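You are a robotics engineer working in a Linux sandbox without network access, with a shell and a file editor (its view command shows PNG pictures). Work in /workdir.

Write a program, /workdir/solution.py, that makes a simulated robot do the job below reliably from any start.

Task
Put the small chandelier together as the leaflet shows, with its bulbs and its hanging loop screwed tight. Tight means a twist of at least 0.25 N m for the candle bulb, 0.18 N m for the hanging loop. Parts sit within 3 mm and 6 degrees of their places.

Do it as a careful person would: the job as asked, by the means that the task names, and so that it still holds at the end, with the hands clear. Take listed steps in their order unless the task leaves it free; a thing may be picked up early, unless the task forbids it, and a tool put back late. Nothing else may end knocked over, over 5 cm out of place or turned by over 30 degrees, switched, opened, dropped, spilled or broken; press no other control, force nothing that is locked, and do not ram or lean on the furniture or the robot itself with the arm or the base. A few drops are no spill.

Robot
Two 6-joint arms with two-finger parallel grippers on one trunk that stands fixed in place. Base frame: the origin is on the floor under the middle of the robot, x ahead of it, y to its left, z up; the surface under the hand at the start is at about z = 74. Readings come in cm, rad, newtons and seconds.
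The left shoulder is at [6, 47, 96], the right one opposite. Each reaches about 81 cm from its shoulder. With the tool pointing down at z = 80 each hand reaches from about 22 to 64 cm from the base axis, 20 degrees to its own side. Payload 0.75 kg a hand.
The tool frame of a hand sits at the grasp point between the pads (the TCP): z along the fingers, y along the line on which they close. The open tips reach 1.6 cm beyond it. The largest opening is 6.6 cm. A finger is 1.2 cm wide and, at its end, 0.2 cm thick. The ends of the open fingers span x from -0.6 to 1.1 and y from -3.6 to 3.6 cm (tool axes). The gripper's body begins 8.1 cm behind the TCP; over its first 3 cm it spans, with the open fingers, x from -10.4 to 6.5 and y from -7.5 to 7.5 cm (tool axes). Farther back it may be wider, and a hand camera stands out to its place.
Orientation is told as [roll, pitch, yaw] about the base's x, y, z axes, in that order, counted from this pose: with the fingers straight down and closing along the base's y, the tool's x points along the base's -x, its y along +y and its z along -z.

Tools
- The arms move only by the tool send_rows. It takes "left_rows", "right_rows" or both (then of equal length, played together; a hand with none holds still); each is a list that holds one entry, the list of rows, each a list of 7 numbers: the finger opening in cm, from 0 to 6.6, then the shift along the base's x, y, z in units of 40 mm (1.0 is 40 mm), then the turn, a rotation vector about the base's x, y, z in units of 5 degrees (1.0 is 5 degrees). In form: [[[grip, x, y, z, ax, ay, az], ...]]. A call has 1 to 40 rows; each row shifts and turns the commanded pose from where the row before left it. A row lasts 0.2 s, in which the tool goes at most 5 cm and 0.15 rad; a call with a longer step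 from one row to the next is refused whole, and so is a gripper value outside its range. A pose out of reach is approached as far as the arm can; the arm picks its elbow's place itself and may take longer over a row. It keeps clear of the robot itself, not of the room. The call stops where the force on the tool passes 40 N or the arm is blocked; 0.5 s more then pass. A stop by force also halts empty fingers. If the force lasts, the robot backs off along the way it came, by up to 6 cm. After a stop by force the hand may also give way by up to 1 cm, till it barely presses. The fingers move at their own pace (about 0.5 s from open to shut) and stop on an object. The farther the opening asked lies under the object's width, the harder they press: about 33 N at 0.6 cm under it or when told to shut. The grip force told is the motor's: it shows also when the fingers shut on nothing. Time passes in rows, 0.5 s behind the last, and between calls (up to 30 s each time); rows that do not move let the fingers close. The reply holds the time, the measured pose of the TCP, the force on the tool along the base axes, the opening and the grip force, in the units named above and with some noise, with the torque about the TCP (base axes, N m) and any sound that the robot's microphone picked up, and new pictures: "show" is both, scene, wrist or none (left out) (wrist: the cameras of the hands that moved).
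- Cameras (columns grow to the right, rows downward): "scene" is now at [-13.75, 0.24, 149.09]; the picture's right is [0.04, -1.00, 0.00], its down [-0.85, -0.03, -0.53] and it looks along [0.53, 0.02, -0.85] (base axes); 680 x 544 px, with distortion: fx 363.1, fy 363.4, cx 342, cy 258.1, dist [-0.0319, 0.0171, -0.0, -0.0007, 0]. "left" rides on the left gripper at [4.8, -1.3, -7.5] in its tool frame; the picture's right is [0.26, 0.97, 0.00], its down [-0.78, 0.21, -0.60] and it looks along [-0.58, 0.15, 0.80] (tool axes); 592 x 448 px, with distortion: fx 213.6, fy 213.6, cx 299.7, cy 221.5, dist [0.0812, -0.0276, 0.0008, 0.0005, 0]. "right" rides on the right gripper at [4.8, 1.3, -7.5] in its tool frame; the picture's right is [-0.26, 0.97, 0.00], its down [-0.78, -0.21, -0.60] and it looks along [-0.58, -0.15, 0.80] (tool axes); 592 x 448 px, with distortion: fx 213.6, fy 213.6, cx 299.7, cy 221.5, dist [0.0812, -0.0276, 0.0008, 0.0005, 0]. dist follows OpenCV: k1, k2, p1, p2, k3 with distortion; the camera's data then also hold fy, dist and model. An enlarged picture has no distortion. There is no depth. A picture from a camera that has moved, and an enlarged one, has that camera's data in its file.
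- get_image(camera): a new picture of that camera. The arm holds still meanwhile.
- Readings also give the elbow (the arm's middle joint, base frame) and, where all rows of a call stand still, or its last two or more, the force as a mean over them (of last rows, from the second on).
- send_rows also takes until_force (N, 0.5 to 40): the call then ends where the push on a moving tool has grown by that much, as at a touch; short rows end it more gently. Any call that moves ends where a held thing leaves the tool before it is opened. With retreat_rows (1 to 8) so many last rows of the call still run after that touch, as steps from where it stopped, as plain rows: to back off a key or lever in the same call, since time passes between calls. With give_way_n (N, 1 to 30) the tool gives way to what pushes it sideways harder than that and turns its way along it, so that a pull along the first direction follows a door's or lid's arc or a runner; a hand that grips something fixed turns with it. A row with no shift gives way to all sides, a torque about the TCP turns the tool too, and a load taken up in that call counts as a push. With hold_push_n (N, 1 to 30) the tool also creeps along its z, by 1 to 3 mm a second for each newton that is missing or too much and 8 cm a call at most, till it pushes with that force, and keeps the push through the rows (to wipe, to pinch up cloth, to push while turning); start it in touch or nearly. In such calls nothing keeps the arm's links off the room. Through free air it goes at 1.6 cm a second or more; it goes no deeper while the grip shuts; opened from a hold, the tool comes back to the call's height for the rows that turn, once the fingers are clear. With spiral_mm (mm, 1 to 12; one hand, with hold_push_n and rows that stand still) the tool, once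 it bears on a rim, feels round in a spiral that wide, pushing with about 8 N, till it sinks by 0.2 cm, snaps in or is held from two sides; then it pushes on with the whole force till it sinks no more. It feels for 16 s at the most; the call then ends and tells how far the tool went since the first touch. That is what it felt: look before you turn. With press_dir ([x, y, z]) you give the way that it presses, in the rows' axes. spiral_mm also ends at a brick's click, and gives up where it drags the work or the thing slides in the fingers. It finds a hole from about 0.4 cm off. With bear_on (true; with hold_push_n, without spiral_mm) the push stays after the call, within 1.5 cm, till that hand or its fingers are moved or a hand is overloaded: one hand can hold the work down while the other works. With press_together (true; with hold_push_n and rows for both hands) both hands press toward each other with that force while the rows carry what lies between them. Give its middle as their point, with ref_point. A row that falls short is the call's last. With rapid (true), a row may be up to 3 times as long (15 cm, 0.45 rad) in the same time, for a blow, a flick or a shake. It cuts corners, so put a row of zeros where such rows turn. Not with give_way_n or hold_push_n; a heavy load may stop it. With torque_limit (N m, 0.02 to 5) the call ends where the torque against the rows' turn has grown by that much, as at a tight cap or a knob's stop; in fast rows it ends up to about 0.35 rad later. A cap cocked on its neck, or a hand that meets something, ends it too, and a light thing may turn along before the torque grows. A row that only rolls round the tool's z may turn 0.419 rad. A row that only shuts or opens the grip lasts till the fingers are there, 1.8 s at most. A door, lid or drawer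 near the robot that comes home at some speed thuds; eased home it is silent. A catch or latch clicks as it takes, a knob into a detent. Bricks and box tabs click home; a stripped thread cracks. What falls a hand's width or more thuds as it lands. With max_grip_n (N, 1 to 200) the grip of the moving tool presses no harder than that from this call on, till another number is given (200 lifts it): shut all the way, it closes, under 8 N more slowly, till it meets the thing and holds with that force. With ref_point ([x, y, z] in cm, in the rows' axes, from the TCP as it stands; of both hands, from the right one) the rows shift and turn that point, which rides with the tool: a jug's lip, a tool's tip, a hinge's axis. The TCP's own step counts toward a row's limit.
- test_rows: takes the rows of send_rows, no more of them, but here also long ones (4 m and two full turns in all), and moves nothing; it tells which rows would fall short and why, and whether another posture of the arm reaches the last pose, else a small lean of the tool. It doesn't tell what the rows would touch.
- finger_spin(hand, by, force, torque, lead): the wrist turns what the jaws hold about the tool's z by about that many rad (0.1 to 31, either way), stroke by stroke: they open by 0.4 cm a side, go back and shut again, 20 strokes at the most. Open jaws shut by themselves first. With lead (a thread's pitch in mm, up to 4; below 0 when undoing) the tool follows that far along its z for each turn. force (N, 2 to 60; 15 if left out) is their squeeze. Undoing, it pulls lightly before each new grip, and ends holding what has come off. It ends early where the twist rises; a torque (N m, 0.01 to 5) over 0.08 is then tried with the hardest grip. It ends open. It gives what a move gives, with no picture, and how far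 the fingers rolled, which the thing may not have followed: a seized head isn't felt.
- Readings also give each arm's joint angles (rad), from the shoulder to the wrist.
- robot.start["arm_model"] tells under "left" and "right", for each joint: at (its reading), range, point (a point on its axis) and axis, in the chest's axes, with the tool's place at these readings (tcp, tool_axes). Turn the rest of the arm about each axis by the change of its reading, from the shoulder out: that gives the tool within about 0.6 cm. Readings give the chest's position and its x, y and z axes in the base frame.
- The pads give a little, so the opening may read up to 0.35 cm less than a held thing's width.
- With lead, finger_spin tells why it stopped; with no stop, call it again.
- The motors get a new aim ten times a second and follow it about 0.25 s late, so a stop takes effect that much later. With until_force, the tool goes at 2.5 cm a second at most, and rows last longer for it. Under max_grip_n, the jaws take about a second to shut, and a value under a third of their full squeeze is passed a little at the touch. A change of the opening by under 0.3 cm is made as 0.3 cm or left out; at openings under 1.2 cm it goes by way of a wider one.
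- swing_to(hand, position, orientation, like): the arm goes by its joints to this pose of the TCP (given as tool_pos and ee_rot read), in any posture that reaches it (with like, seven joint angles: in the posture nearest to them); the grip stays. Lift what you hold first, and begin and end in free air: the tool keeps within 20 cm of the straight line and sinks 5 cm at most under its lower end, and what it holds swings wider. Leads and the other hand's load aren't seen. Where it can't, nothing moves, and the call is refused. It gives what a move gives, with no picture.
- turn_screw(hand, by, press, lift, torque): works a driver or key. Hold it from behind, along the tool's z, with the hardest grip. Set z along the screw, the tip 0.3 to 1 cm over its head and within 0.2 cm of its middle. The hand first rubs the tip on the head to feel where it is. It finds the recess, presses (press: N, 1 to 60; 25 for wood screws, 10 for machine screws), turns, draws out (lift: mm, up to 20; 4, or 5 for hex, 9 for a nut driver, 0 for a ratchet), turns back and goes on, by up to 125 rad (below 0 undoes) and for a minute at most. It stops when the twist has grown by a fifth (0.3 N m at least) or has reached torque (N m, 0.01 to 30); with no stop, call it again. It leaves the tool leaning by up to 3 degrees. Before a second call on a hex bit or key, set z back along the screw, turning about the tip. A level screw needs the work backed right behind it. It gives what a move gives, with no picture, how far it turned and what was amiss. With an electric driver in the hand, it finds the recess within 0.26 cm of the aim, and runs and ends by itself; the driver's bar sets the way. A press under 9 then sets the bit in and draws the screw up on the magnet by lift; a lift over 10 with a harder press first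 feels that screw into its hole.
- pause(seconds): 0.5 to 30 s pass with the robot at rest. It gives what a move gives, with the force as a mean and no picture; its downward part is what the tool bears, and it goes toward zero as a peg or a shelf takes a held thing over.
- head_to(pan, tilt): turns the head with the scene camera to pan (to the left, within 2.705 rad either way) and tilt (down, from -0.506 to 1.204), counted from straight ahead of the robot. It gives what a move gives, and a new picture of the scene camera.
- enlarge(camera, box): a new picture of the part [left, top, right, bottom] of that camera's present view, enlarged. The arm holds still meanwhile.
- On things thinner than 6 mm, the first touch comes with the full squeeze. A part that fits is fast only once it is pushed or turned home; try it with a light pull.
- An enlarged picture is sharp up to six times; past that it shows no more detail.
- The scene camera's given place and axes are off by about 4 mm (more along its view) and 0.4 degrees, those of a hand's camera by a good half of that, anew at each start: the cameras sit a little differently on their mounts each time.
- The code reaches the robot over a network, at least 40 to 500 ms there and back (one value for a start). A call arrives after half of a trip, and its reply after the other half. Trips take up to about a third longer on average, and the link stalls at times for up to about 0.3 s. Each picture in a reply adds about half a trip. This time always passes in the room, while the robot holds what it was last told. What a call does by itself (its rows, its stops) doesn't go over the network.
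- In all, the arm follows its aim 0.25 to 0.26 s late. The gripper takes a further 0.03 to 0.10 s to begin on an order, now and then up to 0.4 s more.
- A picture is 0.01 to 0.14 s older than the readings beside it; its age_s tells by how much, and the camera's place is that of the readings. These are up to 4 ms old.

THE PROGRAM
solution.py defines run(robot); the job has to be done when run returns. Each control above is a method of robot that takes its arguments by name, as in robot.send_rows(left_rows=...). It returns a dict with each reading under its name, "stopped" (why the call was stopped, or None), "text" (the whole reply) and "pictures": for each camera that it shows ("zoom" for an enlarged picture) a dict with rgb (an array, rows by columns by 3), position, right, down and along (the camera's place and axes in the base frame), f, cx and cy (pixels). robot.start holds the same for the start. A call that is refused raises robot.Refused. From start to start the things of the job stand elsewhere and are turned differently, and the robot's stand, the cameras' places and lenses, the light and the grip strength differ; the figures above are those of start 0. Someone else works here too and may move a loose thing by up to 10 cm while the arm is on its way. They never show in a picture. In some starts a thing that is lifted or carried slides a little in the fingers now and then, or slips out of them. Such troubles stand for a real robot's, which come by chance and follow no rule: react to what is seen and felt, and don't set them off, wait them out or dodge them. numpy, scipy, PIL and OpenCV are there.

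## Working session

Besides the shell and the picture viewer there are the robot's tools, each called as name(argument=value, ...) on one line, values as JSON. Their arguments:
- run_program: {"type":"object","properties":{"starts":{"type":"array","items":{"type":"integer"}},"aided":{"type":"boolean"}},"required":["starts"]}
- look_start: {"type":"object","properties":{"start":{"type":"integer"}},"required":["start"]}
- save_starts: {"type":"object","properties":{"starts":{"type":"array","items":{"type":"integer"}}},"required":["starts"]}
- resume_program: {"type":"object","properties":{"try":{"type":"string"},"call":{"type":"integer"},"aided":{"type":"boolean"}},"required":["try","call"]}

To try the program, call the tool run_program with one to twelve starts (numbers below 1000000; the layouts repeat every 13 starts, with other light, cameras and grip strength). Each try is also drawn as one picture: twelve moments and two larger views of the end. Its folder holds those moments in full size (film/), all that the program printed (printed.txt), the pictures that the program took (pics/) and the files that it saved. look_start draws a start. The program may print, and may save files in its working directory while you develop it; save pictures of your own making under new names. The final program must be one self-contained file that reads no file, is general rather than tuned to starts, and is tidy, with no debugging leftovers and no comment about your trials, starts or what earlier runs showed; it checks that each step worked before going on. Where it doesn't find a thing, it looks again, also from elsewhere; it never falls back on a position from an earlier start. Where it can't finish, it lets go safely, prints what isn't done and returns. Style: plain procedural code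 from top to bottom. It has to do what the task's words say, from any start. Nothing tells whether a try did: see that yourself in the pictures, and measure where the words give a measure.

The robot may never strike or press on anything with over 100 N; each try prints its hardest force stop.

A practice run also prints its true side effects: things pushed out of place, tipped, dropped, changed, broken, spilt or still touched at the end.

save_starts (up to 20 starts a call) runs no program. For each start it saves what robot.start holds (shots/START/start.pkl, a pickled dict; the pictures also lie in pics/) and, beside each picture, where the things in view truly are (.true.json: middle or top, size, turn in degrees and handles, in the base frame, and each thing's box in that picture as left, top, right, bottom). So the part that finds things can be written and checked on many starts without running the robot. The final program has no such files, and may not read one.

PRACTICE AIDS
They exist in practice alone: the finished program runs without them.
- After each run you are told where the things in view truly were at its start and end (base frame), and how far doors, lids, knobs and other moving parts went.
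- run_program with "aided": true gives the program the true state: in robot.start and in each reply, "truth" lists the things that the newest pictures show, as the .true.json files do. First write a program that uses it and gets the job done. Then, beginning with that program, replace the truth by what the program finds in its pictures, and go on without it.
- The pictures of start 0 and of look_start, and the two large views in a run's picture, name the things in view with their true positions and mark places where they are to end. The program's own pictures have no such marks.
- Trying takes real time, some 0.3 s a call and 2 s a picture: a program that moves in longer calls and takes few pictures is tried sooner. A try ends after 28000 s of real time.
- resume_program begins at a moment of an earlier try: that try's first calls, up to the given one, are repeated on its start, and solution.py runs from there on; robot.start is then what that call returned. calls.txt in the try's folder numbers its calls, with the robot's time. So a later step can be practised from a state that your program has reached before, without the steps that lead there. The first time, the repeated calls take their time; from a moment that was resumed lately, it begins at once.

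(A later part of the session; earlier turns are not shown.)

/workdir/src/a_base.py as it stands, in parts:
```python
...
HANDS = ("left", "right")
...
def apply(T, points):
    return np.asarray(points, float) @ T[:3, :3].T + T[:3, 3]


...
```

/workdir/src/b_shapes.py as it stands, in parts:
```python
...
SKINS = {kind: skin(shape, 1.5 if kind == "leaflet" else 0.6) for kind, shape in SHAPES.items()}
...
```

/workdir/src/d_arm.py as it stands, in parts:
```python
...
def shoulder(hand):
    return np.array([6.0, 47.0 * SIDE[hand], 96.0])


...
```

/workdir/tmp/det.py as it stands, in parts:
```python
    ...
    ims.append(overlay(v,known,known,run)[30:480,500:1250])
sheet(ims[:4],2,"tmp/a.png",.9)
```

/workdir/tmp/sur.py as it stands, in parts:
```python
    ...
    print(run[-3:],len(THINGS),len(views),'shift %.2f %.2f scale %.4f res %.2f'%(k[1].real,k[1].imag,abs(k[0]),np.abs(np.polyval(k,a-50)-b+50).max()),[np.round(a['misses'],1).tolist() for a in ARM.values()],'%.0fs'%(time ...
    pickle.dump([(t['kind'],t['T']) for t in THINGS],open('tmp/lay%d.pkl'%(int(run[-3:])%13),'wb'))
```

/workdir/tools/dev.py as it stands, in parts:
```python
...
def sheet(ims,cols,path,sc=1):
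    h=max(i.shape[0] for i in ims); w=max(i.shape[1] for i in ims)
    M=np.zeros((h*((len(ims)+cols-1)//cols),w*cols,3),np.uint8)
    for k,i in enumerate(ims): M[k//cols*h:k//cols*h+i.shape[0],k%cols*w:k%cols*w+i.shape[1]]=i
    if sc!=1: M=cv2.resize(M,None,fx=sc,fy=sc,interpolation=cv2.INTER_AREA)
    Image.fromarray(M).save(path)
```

```bash
cd /workdir && cat src/f_look.py src/g_plan.py
```

```text
# ---------------------------------------------------------------- looking, and learning the arms' errors

ERROR_SPREAD = np.r_[[0.035] * 6, [0.8] * 3, [0.013] * 3, 0.25, 0.25, 0.4, [0.005] * 3]
MODEL_NOISE = np.diag(np.r_[[0.06] * 3, [0.002] * 3] ** 2)
SURVEY_JOINTS = np.array([[.45, -.05, 1.85, 0, 1.3, -.5], [.8, .1, 1.65, .5, .95, .7], [.85, .6, .85, -.1, 1.55, 1.9],
                          [.6, .6, .8, -.35, 1.35, -1.3]])


def things_of(kind):
    return [thing for thing in THINGS if thing["kind"] == kind]


def everything():
    return THINGS + list(ARM.values())


def landmarks():
    return [thing for thing in THINGS if thing["kind"] != "leaflet"]


def middle_of(thing):
    return apply(where(thing), MIDDLES[thing["kind"]])


def enlarged(eye, middle, half):
    """An enlarged picture about a direction, given like its half width as a tangent."""
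    f, centre, size = eye["lens"]
    half = size * np.clip(half * f / size[0], 1 / 12, 0.49)
    middle = np.clip(np.array(middle) * f + centre, half, size - half)
    return call("enlarge", camera=eye["name"], box=np.r_[middle - half, middle + half].round(1).tolist())["pictures"]["zoom"]


def close_view(eye, point, radius):
    p = apply(inverse(where(eye)), point)
    return make_view(enlarged(eye, p[:2] / p[2], radius / p[2]), eye)


def hand_view(arm):
    return make_view(call("get_image", camera=arm["hand"])["pictures"][arm["hand"]], arm["eye"])


def overview():
    return mosaic([enlarged(STATE["head"], (x, 0), 0.36) for x in (-0.5, 0, 0.5)], STATE["head"])


def learn_errors(arm):
    """Fit the arm's joint offsets, stand and camera mount to all poses at which its camera was located."""
    def misses(z):
        trial = dict(hand=arm["hand"], error=z * ERROR_SPREAD, drift=np.zeros(6))
        mount = arm["mount"] @ nudge(trial["error"][12:])
        return np.concatenate([z / 2] + [weight @ gap(seen, mount if q is None else pose_at(trial, q) @ mount) / 2
                                         for q, seen, weight in arm["sightings"]])

    solved = least_squares(misses, arm["error"] / ERROR_SPREAD, loss="soft_l1", max_nfev=12)
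    arm["error"], arm["drift"] = solved.x * ERROR_SPREAD, np.zeros(6)
    arm["eye"]["T"], arm["T"] = arm["mount"] @ nudge(arm["error"][12:]), pose_at(arm, arm["q"])
    return 2 * np.sqrt((solved.fun[18:].reshape(-1, 6) ** 2).mean(1))


def add_sighting(arm, q, view, things, hiding):
    """Locate the view's camera by the things alone and keep that as evidence on the arm's errors."""
    eye = node(where(view["eye"]), spread(1.0, 3))
    covariance = fit([eye], [dict(view, eye=eye)], things, hiding, reaches=(3, 2))
    if sum(thing["found"] for thing in things) > max(60, 0.5 * sum(thing["sighted"] for thing in things)):
        arm["sightings"].append((q, eye["T"], np.linalg.inv(np.linalg.cholesky(2 * covariance + MODEL_NOISE))))


def sight_fingers(arm):
    """Locate a hand's camera on its mount by the open fingertips."""
    eye = arm["eye"]
    view = make_view(enlarged(eye, (0, 0), 0.7), eye)
    search(eye, [view], [arm], [arm])
    covariance = fit([eye], [view], [arm], [arm], [arm["mount"]])
    if arm["found"] > 0.5 * arm["sighted"]:
        arm["sightings"].append((None, eye["T"], np.linalg.inv(np.linalg.cholesky(2 * covariance + MODEL_NOISE / 30))))


def settle_pose(thing, views):
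    """Of the ways in which a lying thing may rest at its place, keep the one that the views agree with best."""
    others, kind, rated = [n for n in everything() if n is not thing], thing["kind"], []
    for T in RESTS[kind]:
        for angle in heading(thing["T"][:3, 2]) + np.array([0, np.pi]):
            T = pose(R=rz(angle - heading(T[:3, 2]))) @ T
            trial = on_table(kind, shifted(T, (middle_of(thing) - apply(T, MIDDLES[kind])) * [1, 1, 0]), 0.6)
            search(trial, views, [trial], others + [trial], 600)
            fit([trial], views, [trial], others + [trial], reaches=(4, 2))
            rated.append((2 * trial["found"] - trial["sighted"], trial["T"]))
    thing.update(on_table(kind, max(rated, key=lambda entry: entry[0])[1]))


def survey():
    """Find all things and calibrate the head's camera and both arms against them."""
    head = STATE["head"]
    given, head["spread"] = head["T"], spread([0.01, 0.01, 0.6], [0.4, 0.4, 0.01], head["T"])
    views, stands = [overview()], []
    for kind, count in COUNTS.items():
        THINGS.extend(find(views[0], kind, count, everything()))
        if kind in ("shade", "sleeve"):
            fit([head] + landmarks(), views, landmarks(), everything(), [given] + [t["T"] for t in landmarks()])
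    for hand, arm in ARM.items():
        for q in SURVEY_JOINTS * [-SIDE[hand], 1, 1, -SIDE[hand], 1, -SIDE[hand]]:
            drive(arm, [q])
            stand = node(arm["T"], spread(0.5, 1.5) if arm["sightings"] else spread(1.0, 3.5), None, arm["shape"], q=arm["q"], arm=arm)
            view = dict(hand_view(arm), eye=node(arm["eye"]["T"], None, stand))
            search(stand, [view], landmarks(), THINGS + [stand], 4000)
            fit([stand], [view], landmarks(), THINGS + [stand], [arm["T"]])
            before = len(arm["sightings"])
            add_sighting(arm, arm["q"], view, landmarks(), THINGS + [stand])
            if len(arm["sightings"]) > before:
                views.append(dict(view, own=[stand]))
                stands.append(stand)
                learn_errors(arm)
        sight_fingers(arm)
        drive(arm, [joints_for(hand, PARKED[hand])])
    for kind, count in COUNTS.items():
        for view in views[1:]:
            if len(things_of(kind)) < count:
                THINGS.extend(find(view, kind, count - len(things_of(kind)), THINGS + view["own"]))
    for thing in things_of("bulb") + things_of("loop"):
        settle_pose(thing, views)
    free = [head] + stands + landmarks()
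    fit(free, views, landmarks(), everything(), [given] + [n["T"] for n in free[1:]], (4, 2, 2))
    fit(things_of("leaflet"), views, things_of("leaflet"), everything())
    for arm in ARM.values():
        arm["sightings"] = [entry for entry in arm["sightings"] if entry[0] is None]
        for stand, view in zip(stands, views[1:]):
            if stand["arm"] is arm:
                add_sighting(arm, stand["q"], view, landmarks(), THINGS + [stand])
        arm["misses"] = learn_errors(arm)
    return views


# ---------------------------------------------------------------- clear ways and grasps

ROOM = np.array([(x, y, z) for x, z in ((17.5, 83), (17.5, 80), (17.5, 77), (15, 83), (12, 83), (9, 83)) for y in np.arange(-60, 61, 1.5)]
                + [(x, 67, z) for x in range(10, 95, 3) for z in range(76, 125, 3)], float)
ARM_MARGINS = np.array([0, 0.1, 0, 0.1, 0.7, 0.7, 0.7, 0.4, 1.5])
PINCH = {"frame": (6.7, 0.7, 1.91), "sleeve": (6.3, 0.4, 2.78), "collar": (0.85, 1.0, 4.77), "loop": (0.85, 0.7, 2.37),
         "cup": (1.1, 0.9, 5.56), "bulb": (4.33, 0.5, 3.29), "shade": (8.2, 0.4, 5.95)}
LEANS = (0, 20, -20, 32, -32, 41, -41, -48, 55, -55, 64, -64, 75, -75, 90, -90, 106, -106, 133, -133, 140, -140)
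STAND_OFF = 4.5


def surroundings(arm, skip=()):
    """Points on all that an arm must keep clear of."""
    other = ARM[OTHER[arm["hand"]]]
    points = [apply(where(t), SKINS[t["kind"]]) for t in THINGS if not any(among(n, [arm, *skip]) for n in lineage(t))]
    points = np.vstack(points + [ROOM, apply(other["T"], skin(other["shape"], 1.5))])
    return cKDTree(points)


def load_of(arm):
    """Points, in the tool's axes, on what the hand holds."""
    held = [apply(inverse(arm["T"]) @ where(t), SKINS[t["kind"]]) for t in THINGS if among(arm, lineage(t))]
    return np.vstack(held + [np.zeros((0, 3))])


def distances(shape, points):
    """How far each convex solid of a shape is from the nearest point, up to a few cm."""
    found = []
    for s in shape:
        near = points[norm(points - apply(s["T"], s["middle"])) < s["radius"] + 3.5]
        found.append((apply(inverse(s["T"]), near) @ s["planes"][:, :3].T + s["planes"][:, 3]).max(1).min(initial=9.0))
    return np.array(found)


def clearance(arm, q, width, world, load=()):
    """The room to spare round the hand, the forearm and the load at joint angles q."""
    T, shape = pose_at(arm, q), arm_shape(arm["hand"], q, width)
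    points = apply(inverse(T), world.data)
    points = points[(points[:, 2] < 5) & ((points[:, 2] < -12) | (points[:, 0] ** 2 + points[:, 1] ** 2 < 220))]
    above = [apply(T @ s["T"], s["corners"])[:, 2].min() - TABLE for s in shape]
    spare = (np.minimum(distances(shape, points), above + 0.6 * (ARM_MARGINS == 0)) - ARM_MARGINS).min()
    if len(load):
        load = apply(T, load[::1 + len(load) // 400])
        spare = min(spare, world.query(load, distance_upper_bound=3)[0].min() - 0.3, load[:, 2].min() - TABLE + 0.5)
    return spare


def travel_length(a, b):
    return np.sqrt((((a - b) * [55, 55, 35, 18, 20, 9]) ** 2).sum(-1))


def raised(arm, q, height, back=0.0):
    """Joint angles for the tool so much higher, drawn toward the shoulder as far as its reach demands."""
    T, inward = pose_at(arm, q), -rz(q[0])[:, 0]
    tries = (joints_to(arm, shifted(T, height * UP + more * inward)) for more in back + np.arange(0, 16, 1.0))
    return next((q for q in tries if within_range(q)), None)


def route(arm, start, goal, width, world, load):
    """The shortest clear way between two sets of joint angles, by raised stops; None where there is none."""
    stops = [raised(arm, q, height, back) for q in (start, goal, (start + goal) / 2)
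             for height in (0.5, 3, 7, 12, 17, 23) for back in (0, 7, 16)]
    stops = np.array([start, goal] + [q for q in stops if q is not None])
    ends = np.array([clearance(arm, q, width, world, load) for q in (start, goal)])

    def is_clear(a, b):
        steps = np.linspace(a, b, int(travel_length(a, b) / 1.8) + 2)
        return all(clearance(arm, q, width, world, load) >= min(1.6, *(ends - 0.3 + 0.12 * travel_length(stops[:2], q)))
                   for q in steps[np.argsort(np.arange(len(steps)) % 5, kind="stable")])

    costs, cleared = travel_length(stops[:, None], stops[None]) + 6, set()
    for _ in range(400):
        before, way = dijkstra(costs, indices=0, return_predecessors=True)[1], [1]
        if before[1] < 0:
            break
        while way[0]:
            way.insert(0, before[way[0]])
        for i, j in zip(way, way[1:]):
            if (i, j) not in cleared and not is_clear(stops[i], stops[j]):
                costs[i, j] = 0
                if j != 1 and not is_clear(stops[j], stops[j]):
                    costs[:, j] = 0
                break
            cleared.add((i, j))
        else:
            return stops[way[1:]]
    return None


def grasp_pose(kind, lean):
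    """The tool's pose in a part's axes: the jaws across its axis, the fingers leaning away from it."""
    height, depth, _ = PINCH[kind]
    return pose((0, 0, height), ry(np.pi + lean * DEG)) @ pose((-0.15 * abs(np.sign(lean)), 0, -depth))


def opening_for(kind):
    return min(OPEN, PINCH[kind][2] + 2.0)


def comfort(q):
    """A penalty for a nearly straight elbow or wrist and for joints near their ends."""
    return -np.maximum(0, 1 - np.minimum(q - JOINT_LOW, JOINT_HIGH - q) / [0.2, 0.2, 0.45, 0.8, 0.3, 0.4]) ** 2 @ np.full(6, 0.5)


def spins_for(T):
    """The spins round a part's axis worth trying: any for a standing part, nearly level jaws for a lying one."""
    if abs(T[2, 2]) > 0.95:
        return np.arange(0, 360, 12) - heading(T[:3, 0]) / DEG
    return heading(T[2, :2]) / DEG + np.array([0, 180, -12, 12, 168, 192, -24, 24, 156, 204])


def best_hold(arm, kind, T, grasp, world, rise=1.5, spins=None):
    """The best spin of a grasp for a part at T, with room to lift it by rise and to draw the open hand back.

    Gives a rating of up to 1 and the spun grasp, or None.
    """
    options = []
    for spin in spins_for(T) if spins is None else spins:
        spun = pose(R=rz(spin * DEG)) @ grasp
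        tool, joints = T @ spun, []
        for U in (tool, shifted(tool, rise * UP), tool @ pose((0, 0, -STAND_OFF))):
            joints.append(joints_to(arm, U))
            if tool[2, 2] > -0.1 or not within_range(joints[-1], 0.03):
                break
        else:
            ease = 1 + min(comfort(q) for q in joints) - 0.5 * (1 + tool[2, 2]) - 1.5 * abs(tool[2, 1]) + 0.1 * min(0, tool[2, 0])
            options.append((ease, spun, joints))
    best = None
    for ease, spun, joints in sorted(options, key=lambda option: -option[0]):
        if best and ease <= best[0]:
            break
        spare = 1.2
        for q, width in zip(joints, (opening_for(kind), PINCH[kind][2], opening_for(kind))):
            spare = min(spare, clearance(arm, q, width, world)) if spare > 0.1 else spare
        if spare > 0.1 and (not best or ease - (1.2 - spare) ** 2 > best[0]):
            best = (ease - (1.2 - spare) ** 2, spun)
    return best


def best_pick(arm, thing, lean, world):
    T = where(thing)
    across_ring = (0, 180) if thing["kind"] == "loop" and T[2, 2] > 0.95 else None
    return best_hold(arm, thing["kind"], T, grasp_pose(thing["kind"], lean), world, thing.get("rise", 1.5), across_ring)


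def best_put(arm, kind, place, lean, world):
    """As best_hold, for setting a part at a place. The loop goes on from above, and rights itself on the table."""
    if kind == "loop" and place["T"][2, 2] > 0.95:
        if abs(lean) > (0 if "slot" in place else 64):
            return None
        lean = np.clip(lean, -46, 40)
    return best_hold(arm, kind, place["T"], grasp_pose(kind, lean), world, place.get("rise", 1.5))


def free_places(thing, avoid=()):
    """Resting poses for a part at open spots: some for each arm and some between them."""
    kind = thing["kind"]
    spots = np.array([(x, y) for x in range(26, 69, 2) for y in range(-52, 53, 2)], float)
    taken = [apply(where(t), SKINS[t["kind"]])[:, :2] for t in THINGS if t is not thing]
    size = norm(SKINS[kind] - MIDDLES[kind]).max() if kind in ("bulb", "loop") else PINCH[kind][2] / 2
    room = cKDTree(np.vstack(taken + list(avoid))).query(spots)[0] - size
    spots, room = spots[room > 2.5], np.minimum(room[room > 2.5], 9)
    reaches = np.array([norm(spots - shoulder(hand)[:2]) for hand in HANDS])
    detour = 0.03 * norm(spots - middle_of(thing)[:2])
    chosen = []
    for awkward in (*(0.3 * np.maximum(np.abs(reaches - 42) - 6, 0)), 0.5 * np.maximum(reaches.max(0) - 58, 0)):
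        fresh = (spot for spot in spots[np.argsort(awkward + detour - room)] if all(norm(spot - other) > 7 for other in chosen))
        for _, spot in zip(range(2), fresh):
            chosen.append(spot)
    rests = RESTS[kind][:1] + [T for T in TUMBLED[kind] if T[2, 2] > 0.95 or (abs(T[2, 2]) < 0.1 and where(thing)[2, 2] < 0.5)]
    rests = [pose(R=rz(a)) @ T for T in rests for a in ([0] if T[2, 2] > 0.95 else np.arange(8) * np.pi / 4)]
    return [dict(T=shifted(T, np.r_[spot - apply(T, MIDDLES[kind])[:2], 0])) for spot in chosen for T in rests]


def plan_transfer(thing, goals, stops=()):
    """The first carry of the cheapest chain of carries that takes a part to one of the goals, by way of the stops.

    Gives the chain's cost, and the arm, the grasp, the place and the grasp there; None where there is no chain.
    """
    kind, places = thing["kind"], [None, *goals, *stops]
    worlds = {hand: surroundings(ARM[hand], [thing]) for hand in HANDS}
    holds = [(hand, lean) for hand in HANDS for lean in LEANS]
    count, tilts = len(places), np.arccos([where(thing)[2, 2] * 0.9999] + [p["T"][2, 2] * 0.9999 for p in places[1:]]) / DEG
    likely = np.abs(tilts[:, None] - np.abs([lean for _, lean in holds])) < np.where(tilts < 20, 82, 54)[:, None]
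    costs, rated = np.zeros((count + len(holds),) * 2), {}
    costs[:count, count:], costs[count:, :count] = 1.0 * likely, 1.0 * likely.T
    while True:
        total, before = dijkstra(costs, indices=0, return_predecessors=True)
        way = [1 + int(np.argmin(total[1:1 + len(goals)]))]
        if total[way[0]] > 12:
            return None
        while way[0]:
            way.insert(0, int(before[way[0]]))
        fresh = [link for link in zip(way, way[1:]) if link not in rated]
        if not fresh:
            return (total[way[-1]], ARM[holds[way[1] - count][0]], rated[0, way[1]][1], places[way[2]], rated[way[1], way[2]][1])
        i, j = fresh[0] if fresh[0][0] == 0 else fresh[-1]
        (hand, lean), place = holds[max(i, j) - count], places[min(i, j)]
        if place is None:
            hold = best_pick(ARM[hand], thing, lean, worlds[hand])
        elif i > j:
            hold = best_put(ARM[hand], kind, place, lean, worlds[hand])
        else:
            hold = best_hold(ARM[hand], kind, place["T"], grasp_pose(kind, lean), worlds[hand])
        rated[i, j], costs[i, j] = hold, 2.0 - hold[0] if hold else 0


# ---------------------------------------------------------------- where the frame has to stand

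TRAIL = 20.7
FOOTPRINT = np.unique(np.round(SKINS["frame"][:, :2] * 1.5) / 1.5 @ [1, 1j])


def flat(T):
    return T[0, 3] + 1j * T[1, 3], heading(T[:3, 0])


def trailed(hub, yaw, k, goal):
    """Where the frame stands (a complex number and an angle) after its socket k was drawn straight to a goal."""
    bearing = yaw + k * 120 * DEG
    move = goal - hub - ARM_LENGTH * np.exp(1j * bearing)
    bearing = np.angle(move) - 2 * np.arctan(np.tan(wrap(np.angle(move) - bearing) / 2) * np.exp(-np.abs(move) / TRAIL))
    return goal - ARM_LENGTH * np.exp(1j * bearing), bearing - k * 120 * DEG


def socket_at(hub, yaw, k):
    return hub + ARM_LENGTH * np.exp(1j * (yaw + k * 120 * DEG))


def out_of_reach(hub, yaw):
    """By how many cm a stand of the frame misses that every screw is reached from above and every socket by both arms."""
    shoulders = [shoulder(hand)[:2] @ [1, 1j] for hand in HANDS]
    loop = np.mean([middle_of(thing)[1] for thing in things_of("loop")] or [0])
    misses = [np.abs(hub - shoulders[int(loop < 0)]) - 54.5]
    for k in range(3):
        socket = socket_at(hub, yaw, k)
        reaches = np.abs([socket - at for at in shoulders])
        misses += [reaches.min(0) - 54.5, reaches.max(0) - 67.5, 22 - socket.real]
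    return np.max(misses, 0)


def plan_drags(frame):
    """One or two drags (socket, goal) that bring the frame within reach, the ground they need and the parts on it."""
    rng, count = np.random.default_rng(0), 200000
    start, sockets = flat(frame["T"]), rng.integers(0, 3, (2, count))
    scatter = rng.normal(size=(2, count)) + 1j * rng.normal(size=(2, count))
    moves = np.where(np.arange(count) % 3, scatter[0] * 8 + (34 - start[0]) * rng.random(count), 0)
    goals = np.array([socket_at(*start, sockets[0]) + moves, socket_at(33.8, np.pi, rng.integers(0, 3, count)) + 2 * scatter[1]])
    halfway = trailed(*start, sockets[0], goals[0])
    moves = np.array([moves, goals[1] - socket_at(*halfway, sockets[1])])
    pushed = -(moves / np.exp(1j * (np.array([start[1] + 0 * halfway[1], halfway[1]]) + sockets * 120 * DEG))).real
    costs = (3 * np.maximum(out_of_reach(*trailed(*halfway, sockets[1], goals[1])), 0) + 0.03 * np.abs(moves).sum(0)
             + 0.1 * np.maximum(pushed - 3, 0).sum(0) + 0.6 * (moves[0] != 0) + 9 * (goals[0].real < 22))
    others = [thing for thing in THINGS if not among(frame, lineage(thing))]
    grounds = [apply(where(thing), SKINS[thing["kind"]][::3])[:, :2] for thing in others]
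    plans = []
    for i in np.r_[np.argsort(costs)[:40], rng.permutation(np.flatnonzero(costs < costs.min() + 2.5))[:260]]:
        stands, drags = [start], [(k, goal) for k, goal, move in zip(sockets[:, i], goals[:, i], moves[:, i]) if move]
        for k, goal in drags:
            stands += zip(*trailed(*stands[-1], k, np.linspace(socket_at(*stands[-1], k), goal, 16)[1:]))
        hub, yaw = stands[-1]
        swept = np.concatenate([h + FOOTPRINT[::2] * np.exp(1j * a) for h, a in stands[1:]] + [hub + 8 * np.exp(1j * RING)]
                               + [socket_at(hub, yaw, k) + 4 * np.exp(1j * RING) for k in range(3)])
        swept = np.c_[swept.real, swept.imag]
        tree = cKDTree(swept)
        in_way = [t for t, ground in zip(others, grounds) if tree.query(ground, distance_upper_bound=2)[0].min() < 1.6]
        plans.append((costs[i] + sum(1 if t["kind"] in PINCH else 20 for t in in_way), drags, swept, in_way))
    return sorted(plans, key=lambda plan: plan[0])


def drag_hold(frame, k, goal, skip=()):
    """The arm and the tool's poses for drawing a socket to a goal; None where no hand has room and reach for it."""
    start, rated = flat(frame["T"]), []
    spots = np.linspace(socket_at(*start, k), goal, 5)
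    stands = [pose((hub.real, hub.imag, TABLE), rz(yaw)) for hub, yaw in zip(*trailed(*start, k, spots))]
    own = np.vstack([apply(inverse(frame["T"]) @ where(t), SKINS[t["kind"]]) for t in THINGS if among(frame, lineage(t))])
    own = own[norm(own[:, :2] - SOCKETS[k][:2, 3]) > 1.2]
    for arm in ARM.values():
        still = surroundings(arm, [frame, *skip]).data
        worlds = [cKDTree(np.vstack([still, apply(T, own)])) for T in stands]
        for lean in (0, 30, -30, 45, -45, 58, -58):
            tools, ratings = [], []
            for T, world in zip(stands, worlds):
                T = pose((T @ SOCKETS[k])[:3, 3])
                spins = heading(tools[-1][:3, 1]) / DEG - 90 + np.array([0, -9, 9, -18, 18]) if tools else None
                hold = best_hold(arm, "frame", T, grasp_pose("frame", lean), world, 0, spins)
                if hold is None:
                    break
                tools.append(T @ hold[1])
                ratings.append(hold[0] + 0.3 * abs(tools[-1][:2, 1] @ unit(np.array([(goal - spots[0]).real, (goal - spots[0]).imag]))))
            else:
                rated.append((min(ratings), arm, tools))
    return max(rated, key=lambda entry: entry[0])[1:] if rated else None
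```

```bash
cd /workdir && cat src/h_hand.py src/i_job.py tmp/lib.py tmp/plansim.py tools/logcall.py tools/build.py tools/env.py tools/dev.py tools/log.py; cat tmp/exp.py
```

```text
# ---------------------------------------------------------------- handling

class Trouble(Exception):
    """A step did not work out."""


def travel(arm, goal, pace=3.5):
    way = route(arm, arm["q"], goal, arm["width"], surroundings(arm), load_of(arm))
    if way is None:
        raise Trouble("no clear way for the %s arm" % arm["hand"])
    arm["drift"] = np.zeros(6)
    return drive(arm, way, pace)


def glide(arm, T, pace=1.2, **options):
    """Move the tool straight to T."""
    step = gap(arm["T"], T)
    count = int(norm(step[:3]) / 1.5 + norm(step[3:]) / 0.15) + 1
    return drive(arm, [joints_to(arm, arm["T"] @ nudge(step * k / count)) for k in range(1, count + 1)], pace, **options)


def park(arm):
    goal = joints_for(arm["hand"], PARKED[arm["hand"]])
    if travel_length(arm["q"], goal) > 5:
        travel(arm, goal, 4.5)


def set_grip(arm, width, force=200):
    arm["grip"] = width
    return send(arm, [arm["aim"]], max_grip_n=force)


def reparent(thing, parent):
    thing["T"], thing["parent"] = (pose() if parent is None else inverse(where(parent))) @ where(thing), parent


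def observe(arm, views, loose):
    """Locate the hand and the loose things in the views, and learn from it about the arm."""
    arm["drift"] = np.zeros(6)
    arm["T"], arm["spread"] = pose_at(arm, arm["q"]), spread(0.25, 0.6)
    free = [arm] + loose
    priors = [n["T"] for n in free]
    fixed = [t for t in landmarks() if not among(arm, lineage(t))]
    search(arm, views[:1], fixed, everything(), 1000)
    for thing in loose:
        search(thing, views, [thing], everything(), 1500)
    fit(free, views, landmarks(), everything(), priors, (5, 3, 2))
    counts = [(t["found"], t["sighted"]) for t in landmarks()]
    seen = arm["T"]
    if all(q is None or travel_length(q, arm["q"]) > 8 for q, _, _ in arm["sightings"]):
        add_sighting(arm, arm["q"], views[0], fixed, everything())
        learn_errors(arm)
    model = pose_at(arm, arm["q"])
    arm["drift"] = np.r_[seen[:3, 3] - model[:3, 3], turn_vector(seen[:3, :3] @ model[:3, :3].T)]
    arm["T"] = seen
    for t, (found, sighted) in zip(landmarks(), counts):
        t["found"], t["sighted"] = found, sighted
    trace("observe", views, arm["hand"], *[x for n, P in zip(free, priors) for x in (n.get("kind", ""), gap(P, n["T"]))], [(t["found"], t["sighted"]) for t in loose])


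def pick(arm, thing, lean, force=200):
    kind = thing["kind"]
    spin = best_hold(arm, kind, where(thing), lean, surroundings(arm, [thing]))[1]
    grasp = grasp_pose(kind, lean, spin)
    arm["grip"] = opening_for(kind)
    travel(arm, joints_to(arm, where(thing) @ grasp @ pose((0, 0, -5))))
    observe(arm, [hand_view(arm)], [thing])
    glide(arm, where(thing) @ grasp @ pose((0, 0, -1)))
    glide(arm, where(thing) @ grasp, 0.5)
    trace("at grasp", None, gap(where(thing) @ grasp, arm["T"]))
    reply = set_grip(arm, 0, force)
    trace("gripped", None, arm["width"], reply[arm["hand"] + "_grip_force"], gap(where(thing) @ grasp, arm["T"]))
    reparent(thing, arm)
    thing["spread"] = spread(0.3, [4, 4, 0.1 if kind not in ("frame", "loop") else 4])
    glide(arm, shifted(arm["T"], 2.5 * UP), 0.8)


# ---------------------------------------------------------------- the job

def make_slots():
    """The places on the frame in the leaflet's order: where a part is let go, and how far above that it meets its peg."""
    def slot(kind, T, height, entry):
        return dict(kind=kind, T=T @ pose((0, 0, height)), entry=entry, tight=kind not in THREADS)

    return ([slot("sleeve", pose(), SEAT, ROD_TOP - SEAT), slot("collar", pose(), SEAT + 8, ROD_TOP - SEAT - 8),
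             slot("loop", pose(), ROD_TOP - 0.05, 0.05)]
            + [slot("cup", S, SEAT, SOCKET_TOP - SEAT) for S in SOCKETS]
            + [slot("bulb", S, SOCKET_TOP - 0.48, 0.48) for S in SOCKETS]
            + [slot("shade", S, SEAT + 0.24, 9.9) for S in SOCKETS])


def part_in(slot):
    return next((thing for thing in THINGS if thing.get("slot") is slot), None)


def is_loose(thing):
    return thing["kind"] in TUMBLED and thing.get("slot") is None


def move_aside(thing, avoid):
    """Set a loose part down where it is out of the way. Tells whether there was a way to."""
    places = [place for place in free_places(thing, avoid) if place["T"][2, 2] > 0.95 or thing["kind"] in ("bulb", "loop")]
    plan = plan_transfer(thing, places) if places else None
    if plan:
        carry(thing, *plan[1:])
    return bool(plan)


def make_room(targets, works_without):
    """Move aside the one loose neighbour without which a blocked step works."""
    middles = np.array([middle_of(thing) for thing in targets])
    neighbours = sorted((t for t in THINGS if is_loose(t) and not among(t, targets)), key=lambda t: norm(middles - middle_of(t)).min())
    for thing in neighbours[:5]:
        THINGS[:] = [t for t in THINGS if t is not thing]
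        works = works_without()
        THINGS.append(thing)
        if works and move_aside(thing, [middles[:, :2], middle_of(thing)[None, :2]]):
            return
    if not any(move_aside(thing, [middles[:, :2], middle_of(thing)[None, :2]]) for thing in neighbours[:3]):
        raise Trouble("there is no way to handle the " + targets[0]["kind"])


def bring_frame():
    """One step toward the frame standing where both arms can work on it: clear its way, or draw it along."""
    frame = things_of("frame")[0]
    for cost, drags, swept, in_way in plan_drags(frame)[:12]:
        hold = drag_hold(frame, *drags[0], in_way) if cost < 20 else None
        if hold and not in_way:
            return drag(frame, *drags[0], *hold)
        if hold and any(move_aside(thing, [swept]) for thing in sorted(in_way, key=lambda t: -middle_of(t)[2])):
            return
    make_room([frame], lambda: drag_hold(frame, *plan_drags(frame)[0][1][0]))


def bring_part(kind, slots):
    """One carry toward filling one of the slots, the one farthest from its parts' side first."""
    frame, parts = things_of("frame")[0], [thing for thing in things_of(kind) if is_loose(thing)]
    if not parts:
        raise Trouble("no loose %s was found" % kind)
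    side = shoulder("left" if np.mean([middle_of(part)[1] for part in parts]) > 0 else "right")
    slot = max(slots, key=lambda slot: norm((frame["T"] @ slot["T"])[:3, 3] - side))
    goal = dict(T=frame["T"] @ slot["T"], rise=slot["entry"] + 1.5, slot=slot)

    def cheapest(by_stops):
        plans = [(plan_transfer(part, [goal], free_places(part) if by_stops else ()), part) for part in parts]
        return min((entry for entry in plans if entry[0]), key=lambda entry: entry[0][0], default=None)

    found = cheapest(False) or cheapest(True)
    if found:
        carry(found[1], *found[0][1:])
    else:
        make_room(parts, lambda: cheapest(True))


def next_step(slots):
    """Do the next thing that the job needs. Tells whether there was any."""
    frame = things_of("frame")[0]
    due = [slot for slot in slots if part_in(slot) is None or not slot["tight"]]
    started = [slot for slot in due if part_in(slot)]
    if started:
        screw_home(started[0])
    elif len(due) == len(slots) and out_of_reach(*flat(frame["T"])) > 1.2:
        bring_frame()
    elif due:
        bring_part(due[0]["kind"], [slot for slot in due if slot["kind"] == due[0]["kind"]])
    return bool(due)
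def off(thing,goal):
    D=inverse(goal)@where(thing); return np.r_[D[:3,3],-D[1,2],D[0,2],0]
def hover(arm,thing,goal_in_frame,entry,lean):
    frame=things_of('frame')[0]; kind=thing['kind']; goal=lambda: frame['T']@goal_in_frame
    spin=best_hold(arm,kind,goal(),lean,surroundings(arm),entry+2)[1]
    nominal=inverse(grasp_pose(kind,lean,spin)); D=inverse(nominal)@thing['T']; psi=heading(D[:3,0])
    aligned=lambda z,dx=(0,0): goal()@pose((*dx,z),rz(psi))@inverse(thing['T'])
    travel(arm,joints_to(arm,aligned(entry+2.2)))
    frame['spread']=spread([.1,.1,.02],[.05,.05,.5])
    for z in (1.3,.7):
        glide(arm,aligned(entry+z),.4)
        observe(arm,[hand_view(arm),close_view(STATE['head'],apply(goal(),[0,0,entry+2]),9)],[thing,frame]); thing['spread']=thing['spread']*.5
    return goal,aligned
def insert(arm,thing,goal,aligned,entry,depth):
    h=arm['hand']
    glide(arm,aligned(entry+.35),.3); print('  pre',fmt(off(thing,goal())-[0,0,entry,0,0,0]))
    glide(arm,aligned(entry-.5),.3,free=False)
    for i in range(7):
        e=off(thing,goal())-[0,0,entry,0,0,0]; print('  in',fmt(e),arm['aim'][:3,3]-chain(h,arm['q'])[0][:3,3])
        if e[2]<-depth: return True
        send(arm,[shifted(arm['aim'],goal()[:3,:3]@np.r_[-1.0*e[:2],-.15 if i<4 else -.03])])
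def put(arm,thing,goal_in_frame,entry,lean):
    goal,aligned=hover(arm,thing,goal_in_frame,entry,lean); checkpoint()
    if not insert(arm,thing,goal,aligned,entry,.4):
        observe(arm,[hand_view(arm),close_view(STATE['head'],apply(goal(),[0,0,entry+2]),9)],[thing]); raise Trouble('stuck')
    glide(arm,aligned(-.3),.5,free=False); print('  down',fmt(off(thing,goal())))
    leave(arm,thing,goal)
def leave(arm,thing,goal):
    relax(arm)
    set_grip(arm,opening_for(thing['kind'])); reparent(thing,None); print('  open',fmt(off(thing,goal())))
    glide(arm,arm['T']@pose((0,0,-4))); thing['spread']=spread(.3,[4,4,.1 if thing['kind']!='loop' else 10])
    observe(arm,[hand_view(arm),close_view(STATE['head'],middle_of(thing),9)],[thing]); print('  result',fmt(off(thing,goal()))); checkpoint()
def nearest(kind,p): return min(things_of(kind),key=lambda t:norm(t['T'][:2,3]-p))
def from_above(arm,T,height,roll):
    G=T@pose((0,0,height),ry(np.pi)); q=joints_to(arm,G); return G@pose(R=rz(roll-q[5]))
def roll(arm,angle,step=.2,down=0,**k):
    h=arm['hand']; n=int(np.ceil(abs(angle)/step)); z=arm['aim'][:3,2]; q0=arm['q'][5]
    r=call('send_rows',**{h+'_rows':[[np.r_[arm['grip'],z*down/4/n,z*angle/n/(5*DEG)].tolist()]*n]},**k)
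    arm['aim']=arm['aim']@pose((0,0,down),rz(angle if not r['stopped'] else arm['q'][5]-q0)); return r
def relax(arm): return send(arm,[chain(arm['hand'],arm['q']+lag_band(arm,arm['q']).mean(0))[0]])
def tq(arm): return '%.2f/%.3f'%(arm['torque']@arm['aim'][:3,2],wrap(joints_for(arm['hand'],arm['aim'])[5]-arm['q'][5]))
exec(open('tools/env.py').read())
THREADS=globals().get('THREADS',{'bulb':0,'loop':0})
OUT=[]
def lean_of(g): return int(round(np.arccos(-g[2,2])/DEG*(1 if g[2,0]>0 else -1)))
def hop(arm,T,width,skip=()):
    q=joints_to(arm,T); arm['width']=width; w=route(arm,arm['q'],q,width,surroundings(arm,skip),load_of(arm))
    if w is None: OUT.append('NOROUTE')
    arm['q']=q; arm['T']=pose_at(arm,q); arm['shape']=arm_shape(arm['hand'],q,width)
def carry(thing,arm,grasp,place,there):
    o=ARM[OTHER[arm['hand']]]
    if travel_length(o['q'],joints_for(o['hand'],PARKED[o['hand']]))>5: hop(o,PARKED[o['hand']],OPEN)
    k=thing['kind']; W=surroundings(arm,[thing]); a=where(thing)@grasp; b=place['T']@there
    c=[clearance(arm,joints_to(arm,T),opening_for(k),W) for T in (a,b)]; e=min(joints_to(arm,T)[2] for T in(a,shifted(b,place.get('rise',1.5)*UP)))
    OUT.append('%s%s%d%s%s%s'%(k[:3],arm['hand'][0].upper(),lean_of(grasp),'' if 'slot' in place else '>(%d,%d)'%tuple(place['T'][:2,3]),'[c%.1f,%.1f]'%tuple(c) if min(c)<.5 else '','[e%.2f]'%e if e<.65 else ''))
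    hop(arm,a@pose((0,0,-STAND_OFF)),opening_for(k)); arm['q']=joints_to(arm,shifted(a,2*UP)); arm['T']=pose_at(arm,arm['q']); thing.update(parent=arm,T=inverse(grasp))
    hop(arm,shifted(b,place.get('rise',1.5)*UP),PINCH[k][2]); thing.update(parent=None,T=place['T'],slot=place.get('slot'))
    arm['q']=joints_to(arm,b@pose((0,0,-STAND_OFF))); arm['T']=pose_at(arm,arm['q'])
def drag(frame,k,goal,arm,tools):
    hub,yaw=trailed(*flat(frame['T']),k,goal); frame['T']=pose((hub.real,hub.imag,TABLE),rz(yaw)); OUT.append('DRAG%s%d(%.0f,%.0f,%.0f)'%(arm['hand'][0].upper(),lean_of(tools[0]),hub.real,hub.imag,wrap(3*(yaw-np.pi))/3/DEG))
def screw_home(slot): slot['tight']=True
for n in sys.argv[1:]:
    THINGS[:]=[on_table(k,T) for k,T in pickle.load(open('tmp/lay%s.pkl'%n,'rb'))]; OUT.clear(); t0=time.time()
    for h in HANDS:
        q=joints_for(h,PARKED[h]); ARM[h]=node(PARKED[h],None,None,arm_shape(h,q,OPEN),hand=h,q=q,error=np.zeros(18),drift=np.zeros(6),width=OPEN)
    slots=make_slots()
    try:
        while len(OUT)<30 and next_step(slots): pass
    except Trouble as e: OUT.append('TROUBLE '+str(e))
    print(n,'%.0fs'%(time.time()-t0),' '.join(OUT),flush=True)


import pickle
from PIL import Image
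np.set_printoptions(precision=2,suppress=True,linewidth=200)
LOG=[]; SHOT=[0]
_call=call
def call(control,**k):
    r=_call(control,**k)
    LOG.append((control,k,{a:b for a,b in r.items() if a!='pictures'}))
    extra=[l for l in r.get('text','').split('\n') if l and not l.startswith(('time_s','left_','right_','chest','head pan','left joints allow','right joints allow','truth'))] if control not in('enlarge','get_image','head_to') else []
    if r.get('stopped') or extra: print('#%d'%len(LOG),control,'STOPPED' if r.get('stopped') else '',r.get('stopped') or '',' | '.join(extra)[:400])
    return r
def fmt(x):
    if isinstance(x,np.ndarray) and x.shape==(6,): return '[%.2f %.2f %.2f|%.1f %.1f %.1f]'%(*x[:3],*(x[3:]/DEG))
    if isinstance(x,(float,np.floating)): return '%.2f'%x
    return str(x)
def trace(text,views,*values):
    name=''
    if views:
        ims=[]; sol=solids_of(everything())
        for v in views:
            im=v['rgb'].copy()
            for t in THINGS:
                for u in project(v,apply(where(t),expected_edges(v,t,sol,7)[0])): cv2.circle(im,(int(u[0]*16),int(u[1]*16)),10,(255,0,0),-1,cv2.LINE_AA,4)
            ims.append(im)
        h=max(i.shape[0] for i in ims); name='v%04d.jpg'%len(LOG)
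        Image.fromarray(np.hstack([np.pad(i,((0,h-i.shape[0]),(0,0),(0,0))) for i in ims])).save(name,quality=90)
    print('#%d'%len(LOG),text,*map(fmt,values))
def checkpoint():
    S={k:v for k,v in STATE.items() if k!='robot'}
    pickle.dump((S,ARM,THINGS,len(LOG)),open('ck%04d.pkl'%len(LOG),'wb'))
def restore(robot,data):
    import base64,zlib
    S,A,T,n=pickle.loads(zlib.decompress(base64.b64decode(data)))
    STATE.update(S,robot=robot); ARM.update(A); THINGS[:]=T; LOG[:]=[None]*n
def dump():
    pickle.dump(LOG,open('log.pkl','wb'))
import sys,glob,base64,zlib
s=''.join(open(f).read() for f in sorted(glob.glob('/workdir/src/[a-z]_*.py')))+open('/workdir/tools/logcall.py').read()
for f in sys.argv[1:]:
    s+='\nCK=%r\n'%base64.b64encode(zlib.compress(open(f,'rb').read())).decode() if f.endswith('.pkl') else open(f).read()
s+='''
_run=run
def run(robot):
    try: _run(robot)
    finally: checkpoint(); dump()
'''
compile(s,'solution.py','exec'); open('/workdir/solution.py','w').write(s); print(len(s))
import glob as _g
for _f in sorted(_g.glob('/workdir/src/[a-z]_*.py'))+['/workdir/tools/dev.py']: exec(compile(open(_f).read(),_f,'exec'))
NAMES={'chandelier frame':'frame','hanging loop':'loop','opal shade':'shade','leaflet':'leaflet','candle bulb':'bulb','shade cup':'cup','stem collar':'collar','bulb block':'block','stem sleeve':'sleeve'}
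import json,glob,pickle,sys,time
from PIL import Image
np.set_printoptions(precision=2,suppress=True,linewidth=200)
def load_pic(path):
    p=json.load(open(path[:-4]+'.json')); p['rgb']=np.array(Image.open(path).convert('RGB')); return p
def cam_pose(p):
    R=np.array([p['right'],p['down'],p['along']]).T
    u,_,v=np.linalg.svd(R)
    return pose(p['position'],u@v)
def overlay(view,things,hiding,text=''):
    im=view['rgb'].copy(); sol=solids_of(hiding)
    for t in things:
        p,d=expected_edges(view,t,sol)
        for u in project(view,apply(where(t),p)): cv2.circle(im,(int(u[0]*16),int(u[1]*16)),12,(255,0,0),-1,cv2.LINE_AA,4)
    cv2.putText(im,text,(4,16),0,0.55,(0,0,255),2)
    return im
def sheet(ims,cols,path,sc=1):
    h=max(i.shape[0] for i in ims); w=max(i.shape[1] for i in ims)
    M=np.zeros((h*((len(ims)+cols-1)//cols),w*cols,3),np.uint8)
    for k,i in enumerate(ims): M[k//cols*h:k//cols*h+i.shape[0],k%cols*w:k%cols*w+i.shape[1]]=i
    if sc!=1: M=cv2.resize(M,None,fx=sc,fy=sc,interpolation=cv2.INTER_AREA)
    Image.fromarray(M).save(path)
import pickle,sys,glob
run,h,a,b=sys.argv[1],sys.argv[2],int(sys.argv[3]),int(sys.argv[4])
L=pickle.load(open(glob.glob('/workdir/runs/'+run+'*')[0]+'/log.pkl','rb'))
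for i in range(a,min(b,len(L))+1):
    n,k,r=L[i-1]
    if h+'_tool_pos' in r: print(i,n[:4],len(k.get(h+'_rows',[[]])[0]),*[str(r[h+x]).replace(',','') for x in('_tool_pos','_ee_rot','_ft_force','_wrist_torque','_grip_width','_grip_force')])
def run(robot):
    restore(robot,CK); L,R=ARM['left'],ARM['right']; frame=things_of('frame')[0]
    t=things_of('loop')[0]; W=surroundings(R,[t]); spot=pose((52,6,TABLE))
    pick(R,t,60); spin=best_hold(R,'loop',spot,41,W)[1]; print(spin)
    tool=spot@grasp_pose('loop',41,spin)
    travel(R,joints_to(R,shifted(tool,2.5*UP))); observe(R,[hand_view(R)],[t])
    low=apply(tool@t['T'],SKINS['loop'])[:,2].min()-TABLE; print(low)
    glide(R,shifted(tool,(.6-low)*UP),.4); glide(R,shifted(tool,(-.1-low)*UP),.3,free=False); print(apply(where(t),SKINS['loop'])[:,2].min())
    relax(R); set_grip(R,4.5); reparent(t,None); t.update(on_table('loop',pose((*t['T'][:2,3],TABLE),rz(heading(t['T'][:3,0])))))
    glide(R,R['T']@pose((0,0,-5))); observe(R,[hand_view(R)],[t]); park(R); checkpoint(); R=L; R['grip']=4.5
    tool=lambda h: min([t['T']@pose((0,0,h),rz(a)@ry(np.pi)) for a in (0,np.pi)],key=lambda T:abs(joints_to(R,T)[5]))
    travel(R,joints_to(R,tool(7))); observe(R,[hand_view(R)],[t]); glide(R,tool(3)); glide(R,tool(2.),.4); print(fmt(gap(tool(2),R['T'])))
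    set_grip(R,0); print(R['width']); reparent(t,R); t['spread']=spread(.2,4); glide(R,shifted(R['T'],3*UP))
    S=lambda: frame['T']@pose((0,0,ROD_TOP))
    travel(R,joints_to(R,from_above(R,S(),4,-2.7))); psi=heading((inverse(S())@where(t))[:3,0]); print(R['q'])
    aligned=lambda z: S()@pose((0,0,z),rz(psi))@inverse(t['T'])
    for z in (1.3,.7):
        glide(R,aligned(z),.4); observe(R,[hand_view(R),close_view(STATE['head'],middle_of(t),9)],[t,frame])
    print(t['T']); checkpoint()
    insert(R,t,S,aligned,0,1.2); checkpoint()
    o=[]
    for i in range(5):
        r=roll(R,1.1,.15,torque_limit=.3); print(tq(R),fmt(off(t,S())))
    leave(R,t,S)
```

View /workdir/start0/pics/000_scene.png

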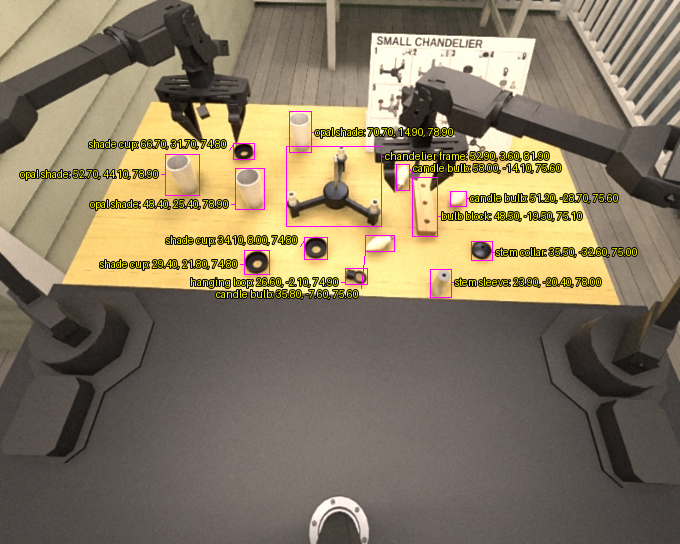

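```bash
cd /workdir && ls runs/016_start2 runs/015_start2 runs/014_start2 runs/013_start2 && cat runs/016_start2/printed.txt | cut -c1-220 && tail -5 runs/016_start2/calls.txt | cut -c1-200; tail -25 runs/014_start2/solution.py | cut -c1-260
```

```text
runs/013_start2:
calls.txt
ck0148.pkl
ck0170.pkl
ck0183.pkl
ck0205.pkl
film
film.png
log.pkl
pics
printed.txt
solution.py
v0137.jpg
v0145.jpg
v0148.jpg
v0166.jpg
v0170.jpg
v0172.jpg
v0180.jpg
v0183.jpg
v0201.jpg
v0205.jpg

runs/014_start2:
calls.txt
ck0209.pkl
ck0257.pkl
film
film.png
log.pkl
pics
printed.txt
solution.py
v0207.jpg
v0218.jpg
v0228.jpg
v0238.jpg
v0248.jpg
v0257.jpg

runs/015_start2:
calls.txt
ck0141.pkl
film
film.png
log.pkl
pics
printed.txt
solution.py
v0137.jpg

runs/016_start2:
calls.txt
ck0149.pkl
ck0162.pkl
ck0164.pkl
ck0174.pkl
film
film.png
log.pkl
pics
printed.txt
solution.py
v0137.jpg
v0143.jpg
v0149.jpg
v0151.jpg
v0159.jpg
v0162.jpg
v0174.jpg
#137 observe right  [0.00 0.02 0.01|0.0 0.0 -0.1] loop [0.05 0.00 0.01|0.0 -0.3 0.1] [(78, 78)]
#139 at grasp [0.01 -0.19 0.04|0.3 0.1 0.1]
#140 gripped 2.28 32.30 [-0.01 -0.15 0.07|0.1 0.1 0.4]
345.0
#143 observe right  [0.00 0.00 0.00|0.0 0.0 0.0] loop [0.17 0.10 0.10|0.2 -2.8 -3.3] [(115, 117)]
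-0.15860644441403338
74.04024153211707
#149 observe right  [0.02 -0.04 -0.01|0.2 0.2 -0.0] loop [0.11 -0.03 -0.00|0.0 0.0 1.4] [(47, 55)]
#151 observe right  [0.27 0.03 -0.02|-0.3 -0.1 -0.1] loop [0.10 0.07 -0.00|-0.0 0.0 -0.6] [(44, 44)]
[-0.13 0.03 0.03|-0.3 -0.3 0.6]
2.28
[ 1.05  1.02  0.35 -0.09  1.76 -2.69]
#159 observe right  [0.15 -0.07 -0.08|0.2 -0.3 -0.1] loop [0.04 0.07 0.06|-0.1 -0.8 0.6] frame [0.04 0.04 0.01|0.0 -0.0 -0.1] [(68, 71), (359, 405)]
#162 observe right  [0.07 -0.06 -0.11|0.2 -0.3 -0.1] loop [-0.01 0.00 0.01|0.0 0.7 -0.1] frame [-0.00 0.00 0.01|0.0 -0.0 0.0] [(71, 75), (362, 404)]
[[ 1.   -0.02 -0.    0.09]
 [-0.02 -1.    0.   -0.03]
 [-0.   -0.   -1.    1.9 ]
 [ 0.    0.    0.    1.  ]]
  pre [-2.01 0.35 0.31|-1.0 -0.2 0.0]
  in [-1.93 0.51 -1.23|-0.5 0.8 0.0] [-0.2   0.47  0.1 ]
-0.02/0.001 [-1.28 1.75 -1.23|-0.1 0.5 0.0]
-0.04/0.004 [-1.07 2.09 -1.24|-0.1 0.2 0.0]
-0.04/0.002 [-1.79 1.61 -1.99|0.5 1.8 0.0]
-0.09/0.010 [-1.29 2.33 -2.02|0.7 1.2 0.0]
-0.04/0.005 [-1.10 2.73 -1.90|0.6 1.2 0.0]
#171 send_rows   heard: thud
  open [-1.18 3.70 -1.99|2.3 1.7 0.0]
#174 observe right  [0.11 -0.21 -0.03|-0.3 -0.3 0.0] loop [0.55 -0.20 -0.10|1.5 1.2 -0.5] [(17, 60)]
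  result [-0.63 3.50 -2.11|3.8 2.9 0.0]
170 276.9 s send_rows
171 277.9 s send_rows
172 279.8 s send_rows
173 279.9 s get_image
174 280.2 s enlarge
    h=arm['hand']; n=int(np.ceil(abs(angle)/step)); z=arm['aim'][:3,2]; q0=arm['q'][5]
    r=call('send_rows',**{h+'_rows':[[np.r_[arm['grip'],z*down/4/n,z*angle/n/(5*DEG)].tolist()]*n]},**k)
    arm['aim']=arm['aim']@pose((0,0,down),rz(angle if not r['stopped'] else arm['q'][5]-q0)); return r
def relax(arm): return send(arm,[chain(arm['hand'],arm['q']+lag_band(arm,arm['q']).mean(0))[0]])
def tq(arm): return '%.2f/%.3f'%(arm['torque']@arm['aim'][:3,2],wrap(joints_for(arm['hand'],arm['aim'])[5]-arm['q'][5]))
def run(robot):
    restore(robot,CK); L,R=ARM['left'],ARM['right']; frame=things_of('frame')[0]
    THINGS[:]=[t for t in THINGS if t['kind']!='loop']
    t=nearest('bulb',[46,-2]); S=frame['T']@SOCKETS[2]@pose((0,0,SOCKET_TOP-.5)); R['grip']=5
    travel(R,joints_to(R,from_above(R,S,9,-2.5))); observe(R,[hand_view(R)],[frame]); S=frame['T']@SOCKETS[2]@pose((0,0,SOCKET_TOP-.5))
    glide(R,from_above(R,S,5.5,-2.5)); glide(R,from_above(R,S,4.7,-2.5),.4); checkpoint()
    for s in range(7):
        set_grip(R,0,20); o=[]
        for i in range(5):
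            r=roll(R,1.0,.15,torque_limit=.4); o.append(tq(R))
            if r['stopped']: break
        print(s,R['width'],o,fmt(gap(from_above(R,S,4.7,R['q'][5]),R['T'])))
        set_grip(R,5); observe(R,[hand_view(R),close_view(STATE['head'],middle_of(t),9)],[t]); print('  ',fmt(off(t,S)))
        if r['stopped']: break
        roll(R,-2.5-R['q'][5],.4)

_run=run
def run(robot):
    try: _run(robot)
    finally: checkpoint(); dump()
```

```bash
cd /workdir && cat > tmp/laymap.py <<'E'
exec(open('tools/env.py').read())
def laymap(things,text=''):
    S=4; im=np.full((75*S,130*S,3),235,np.uint8)
    P=lambda p:(int((65-p[1])*S),int((90-p[0])*S))
    col=dict(frame=(0,0,0),sleeve=(120,120,0),collar=(200,0,200),loop=(255,0,0),cup=(0,0,255),bulb=(255,140,0),shade=(0,160,160),block=(150,90,30),leaflet=(150,150,150))
    for h in HANDS:
        for r in (55,67): cv2.circle(im,P(shoulder(h)),r*S,(170,200,170),1)
    cv2.line(im,P((17.5,65)),P((17.5,-65)),(0,0,0),1)
    for k,T in things:
        for p in apply(T,SKINS[k]): cv2.circle(im,P(p),1,col[k],-1)
        if k=='bulb' or k=='loop': cv2.circle(im,P(T[:3,3]),3,(0,0,0),-1)
    cv2.putText(im,text,(4,20),0,0.7,(0,0,255),2)
    return im
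if __name__=='__main__': sheet([laymap(pickle.load(open('tmp/lay%d.pkl'%n,'rb')),str(n)) for n in range(13)],3,'tmp/a.png')
E
OMP_NUM_THREADS=1 python tmp/laymap.py
```

```text
(no output)
```

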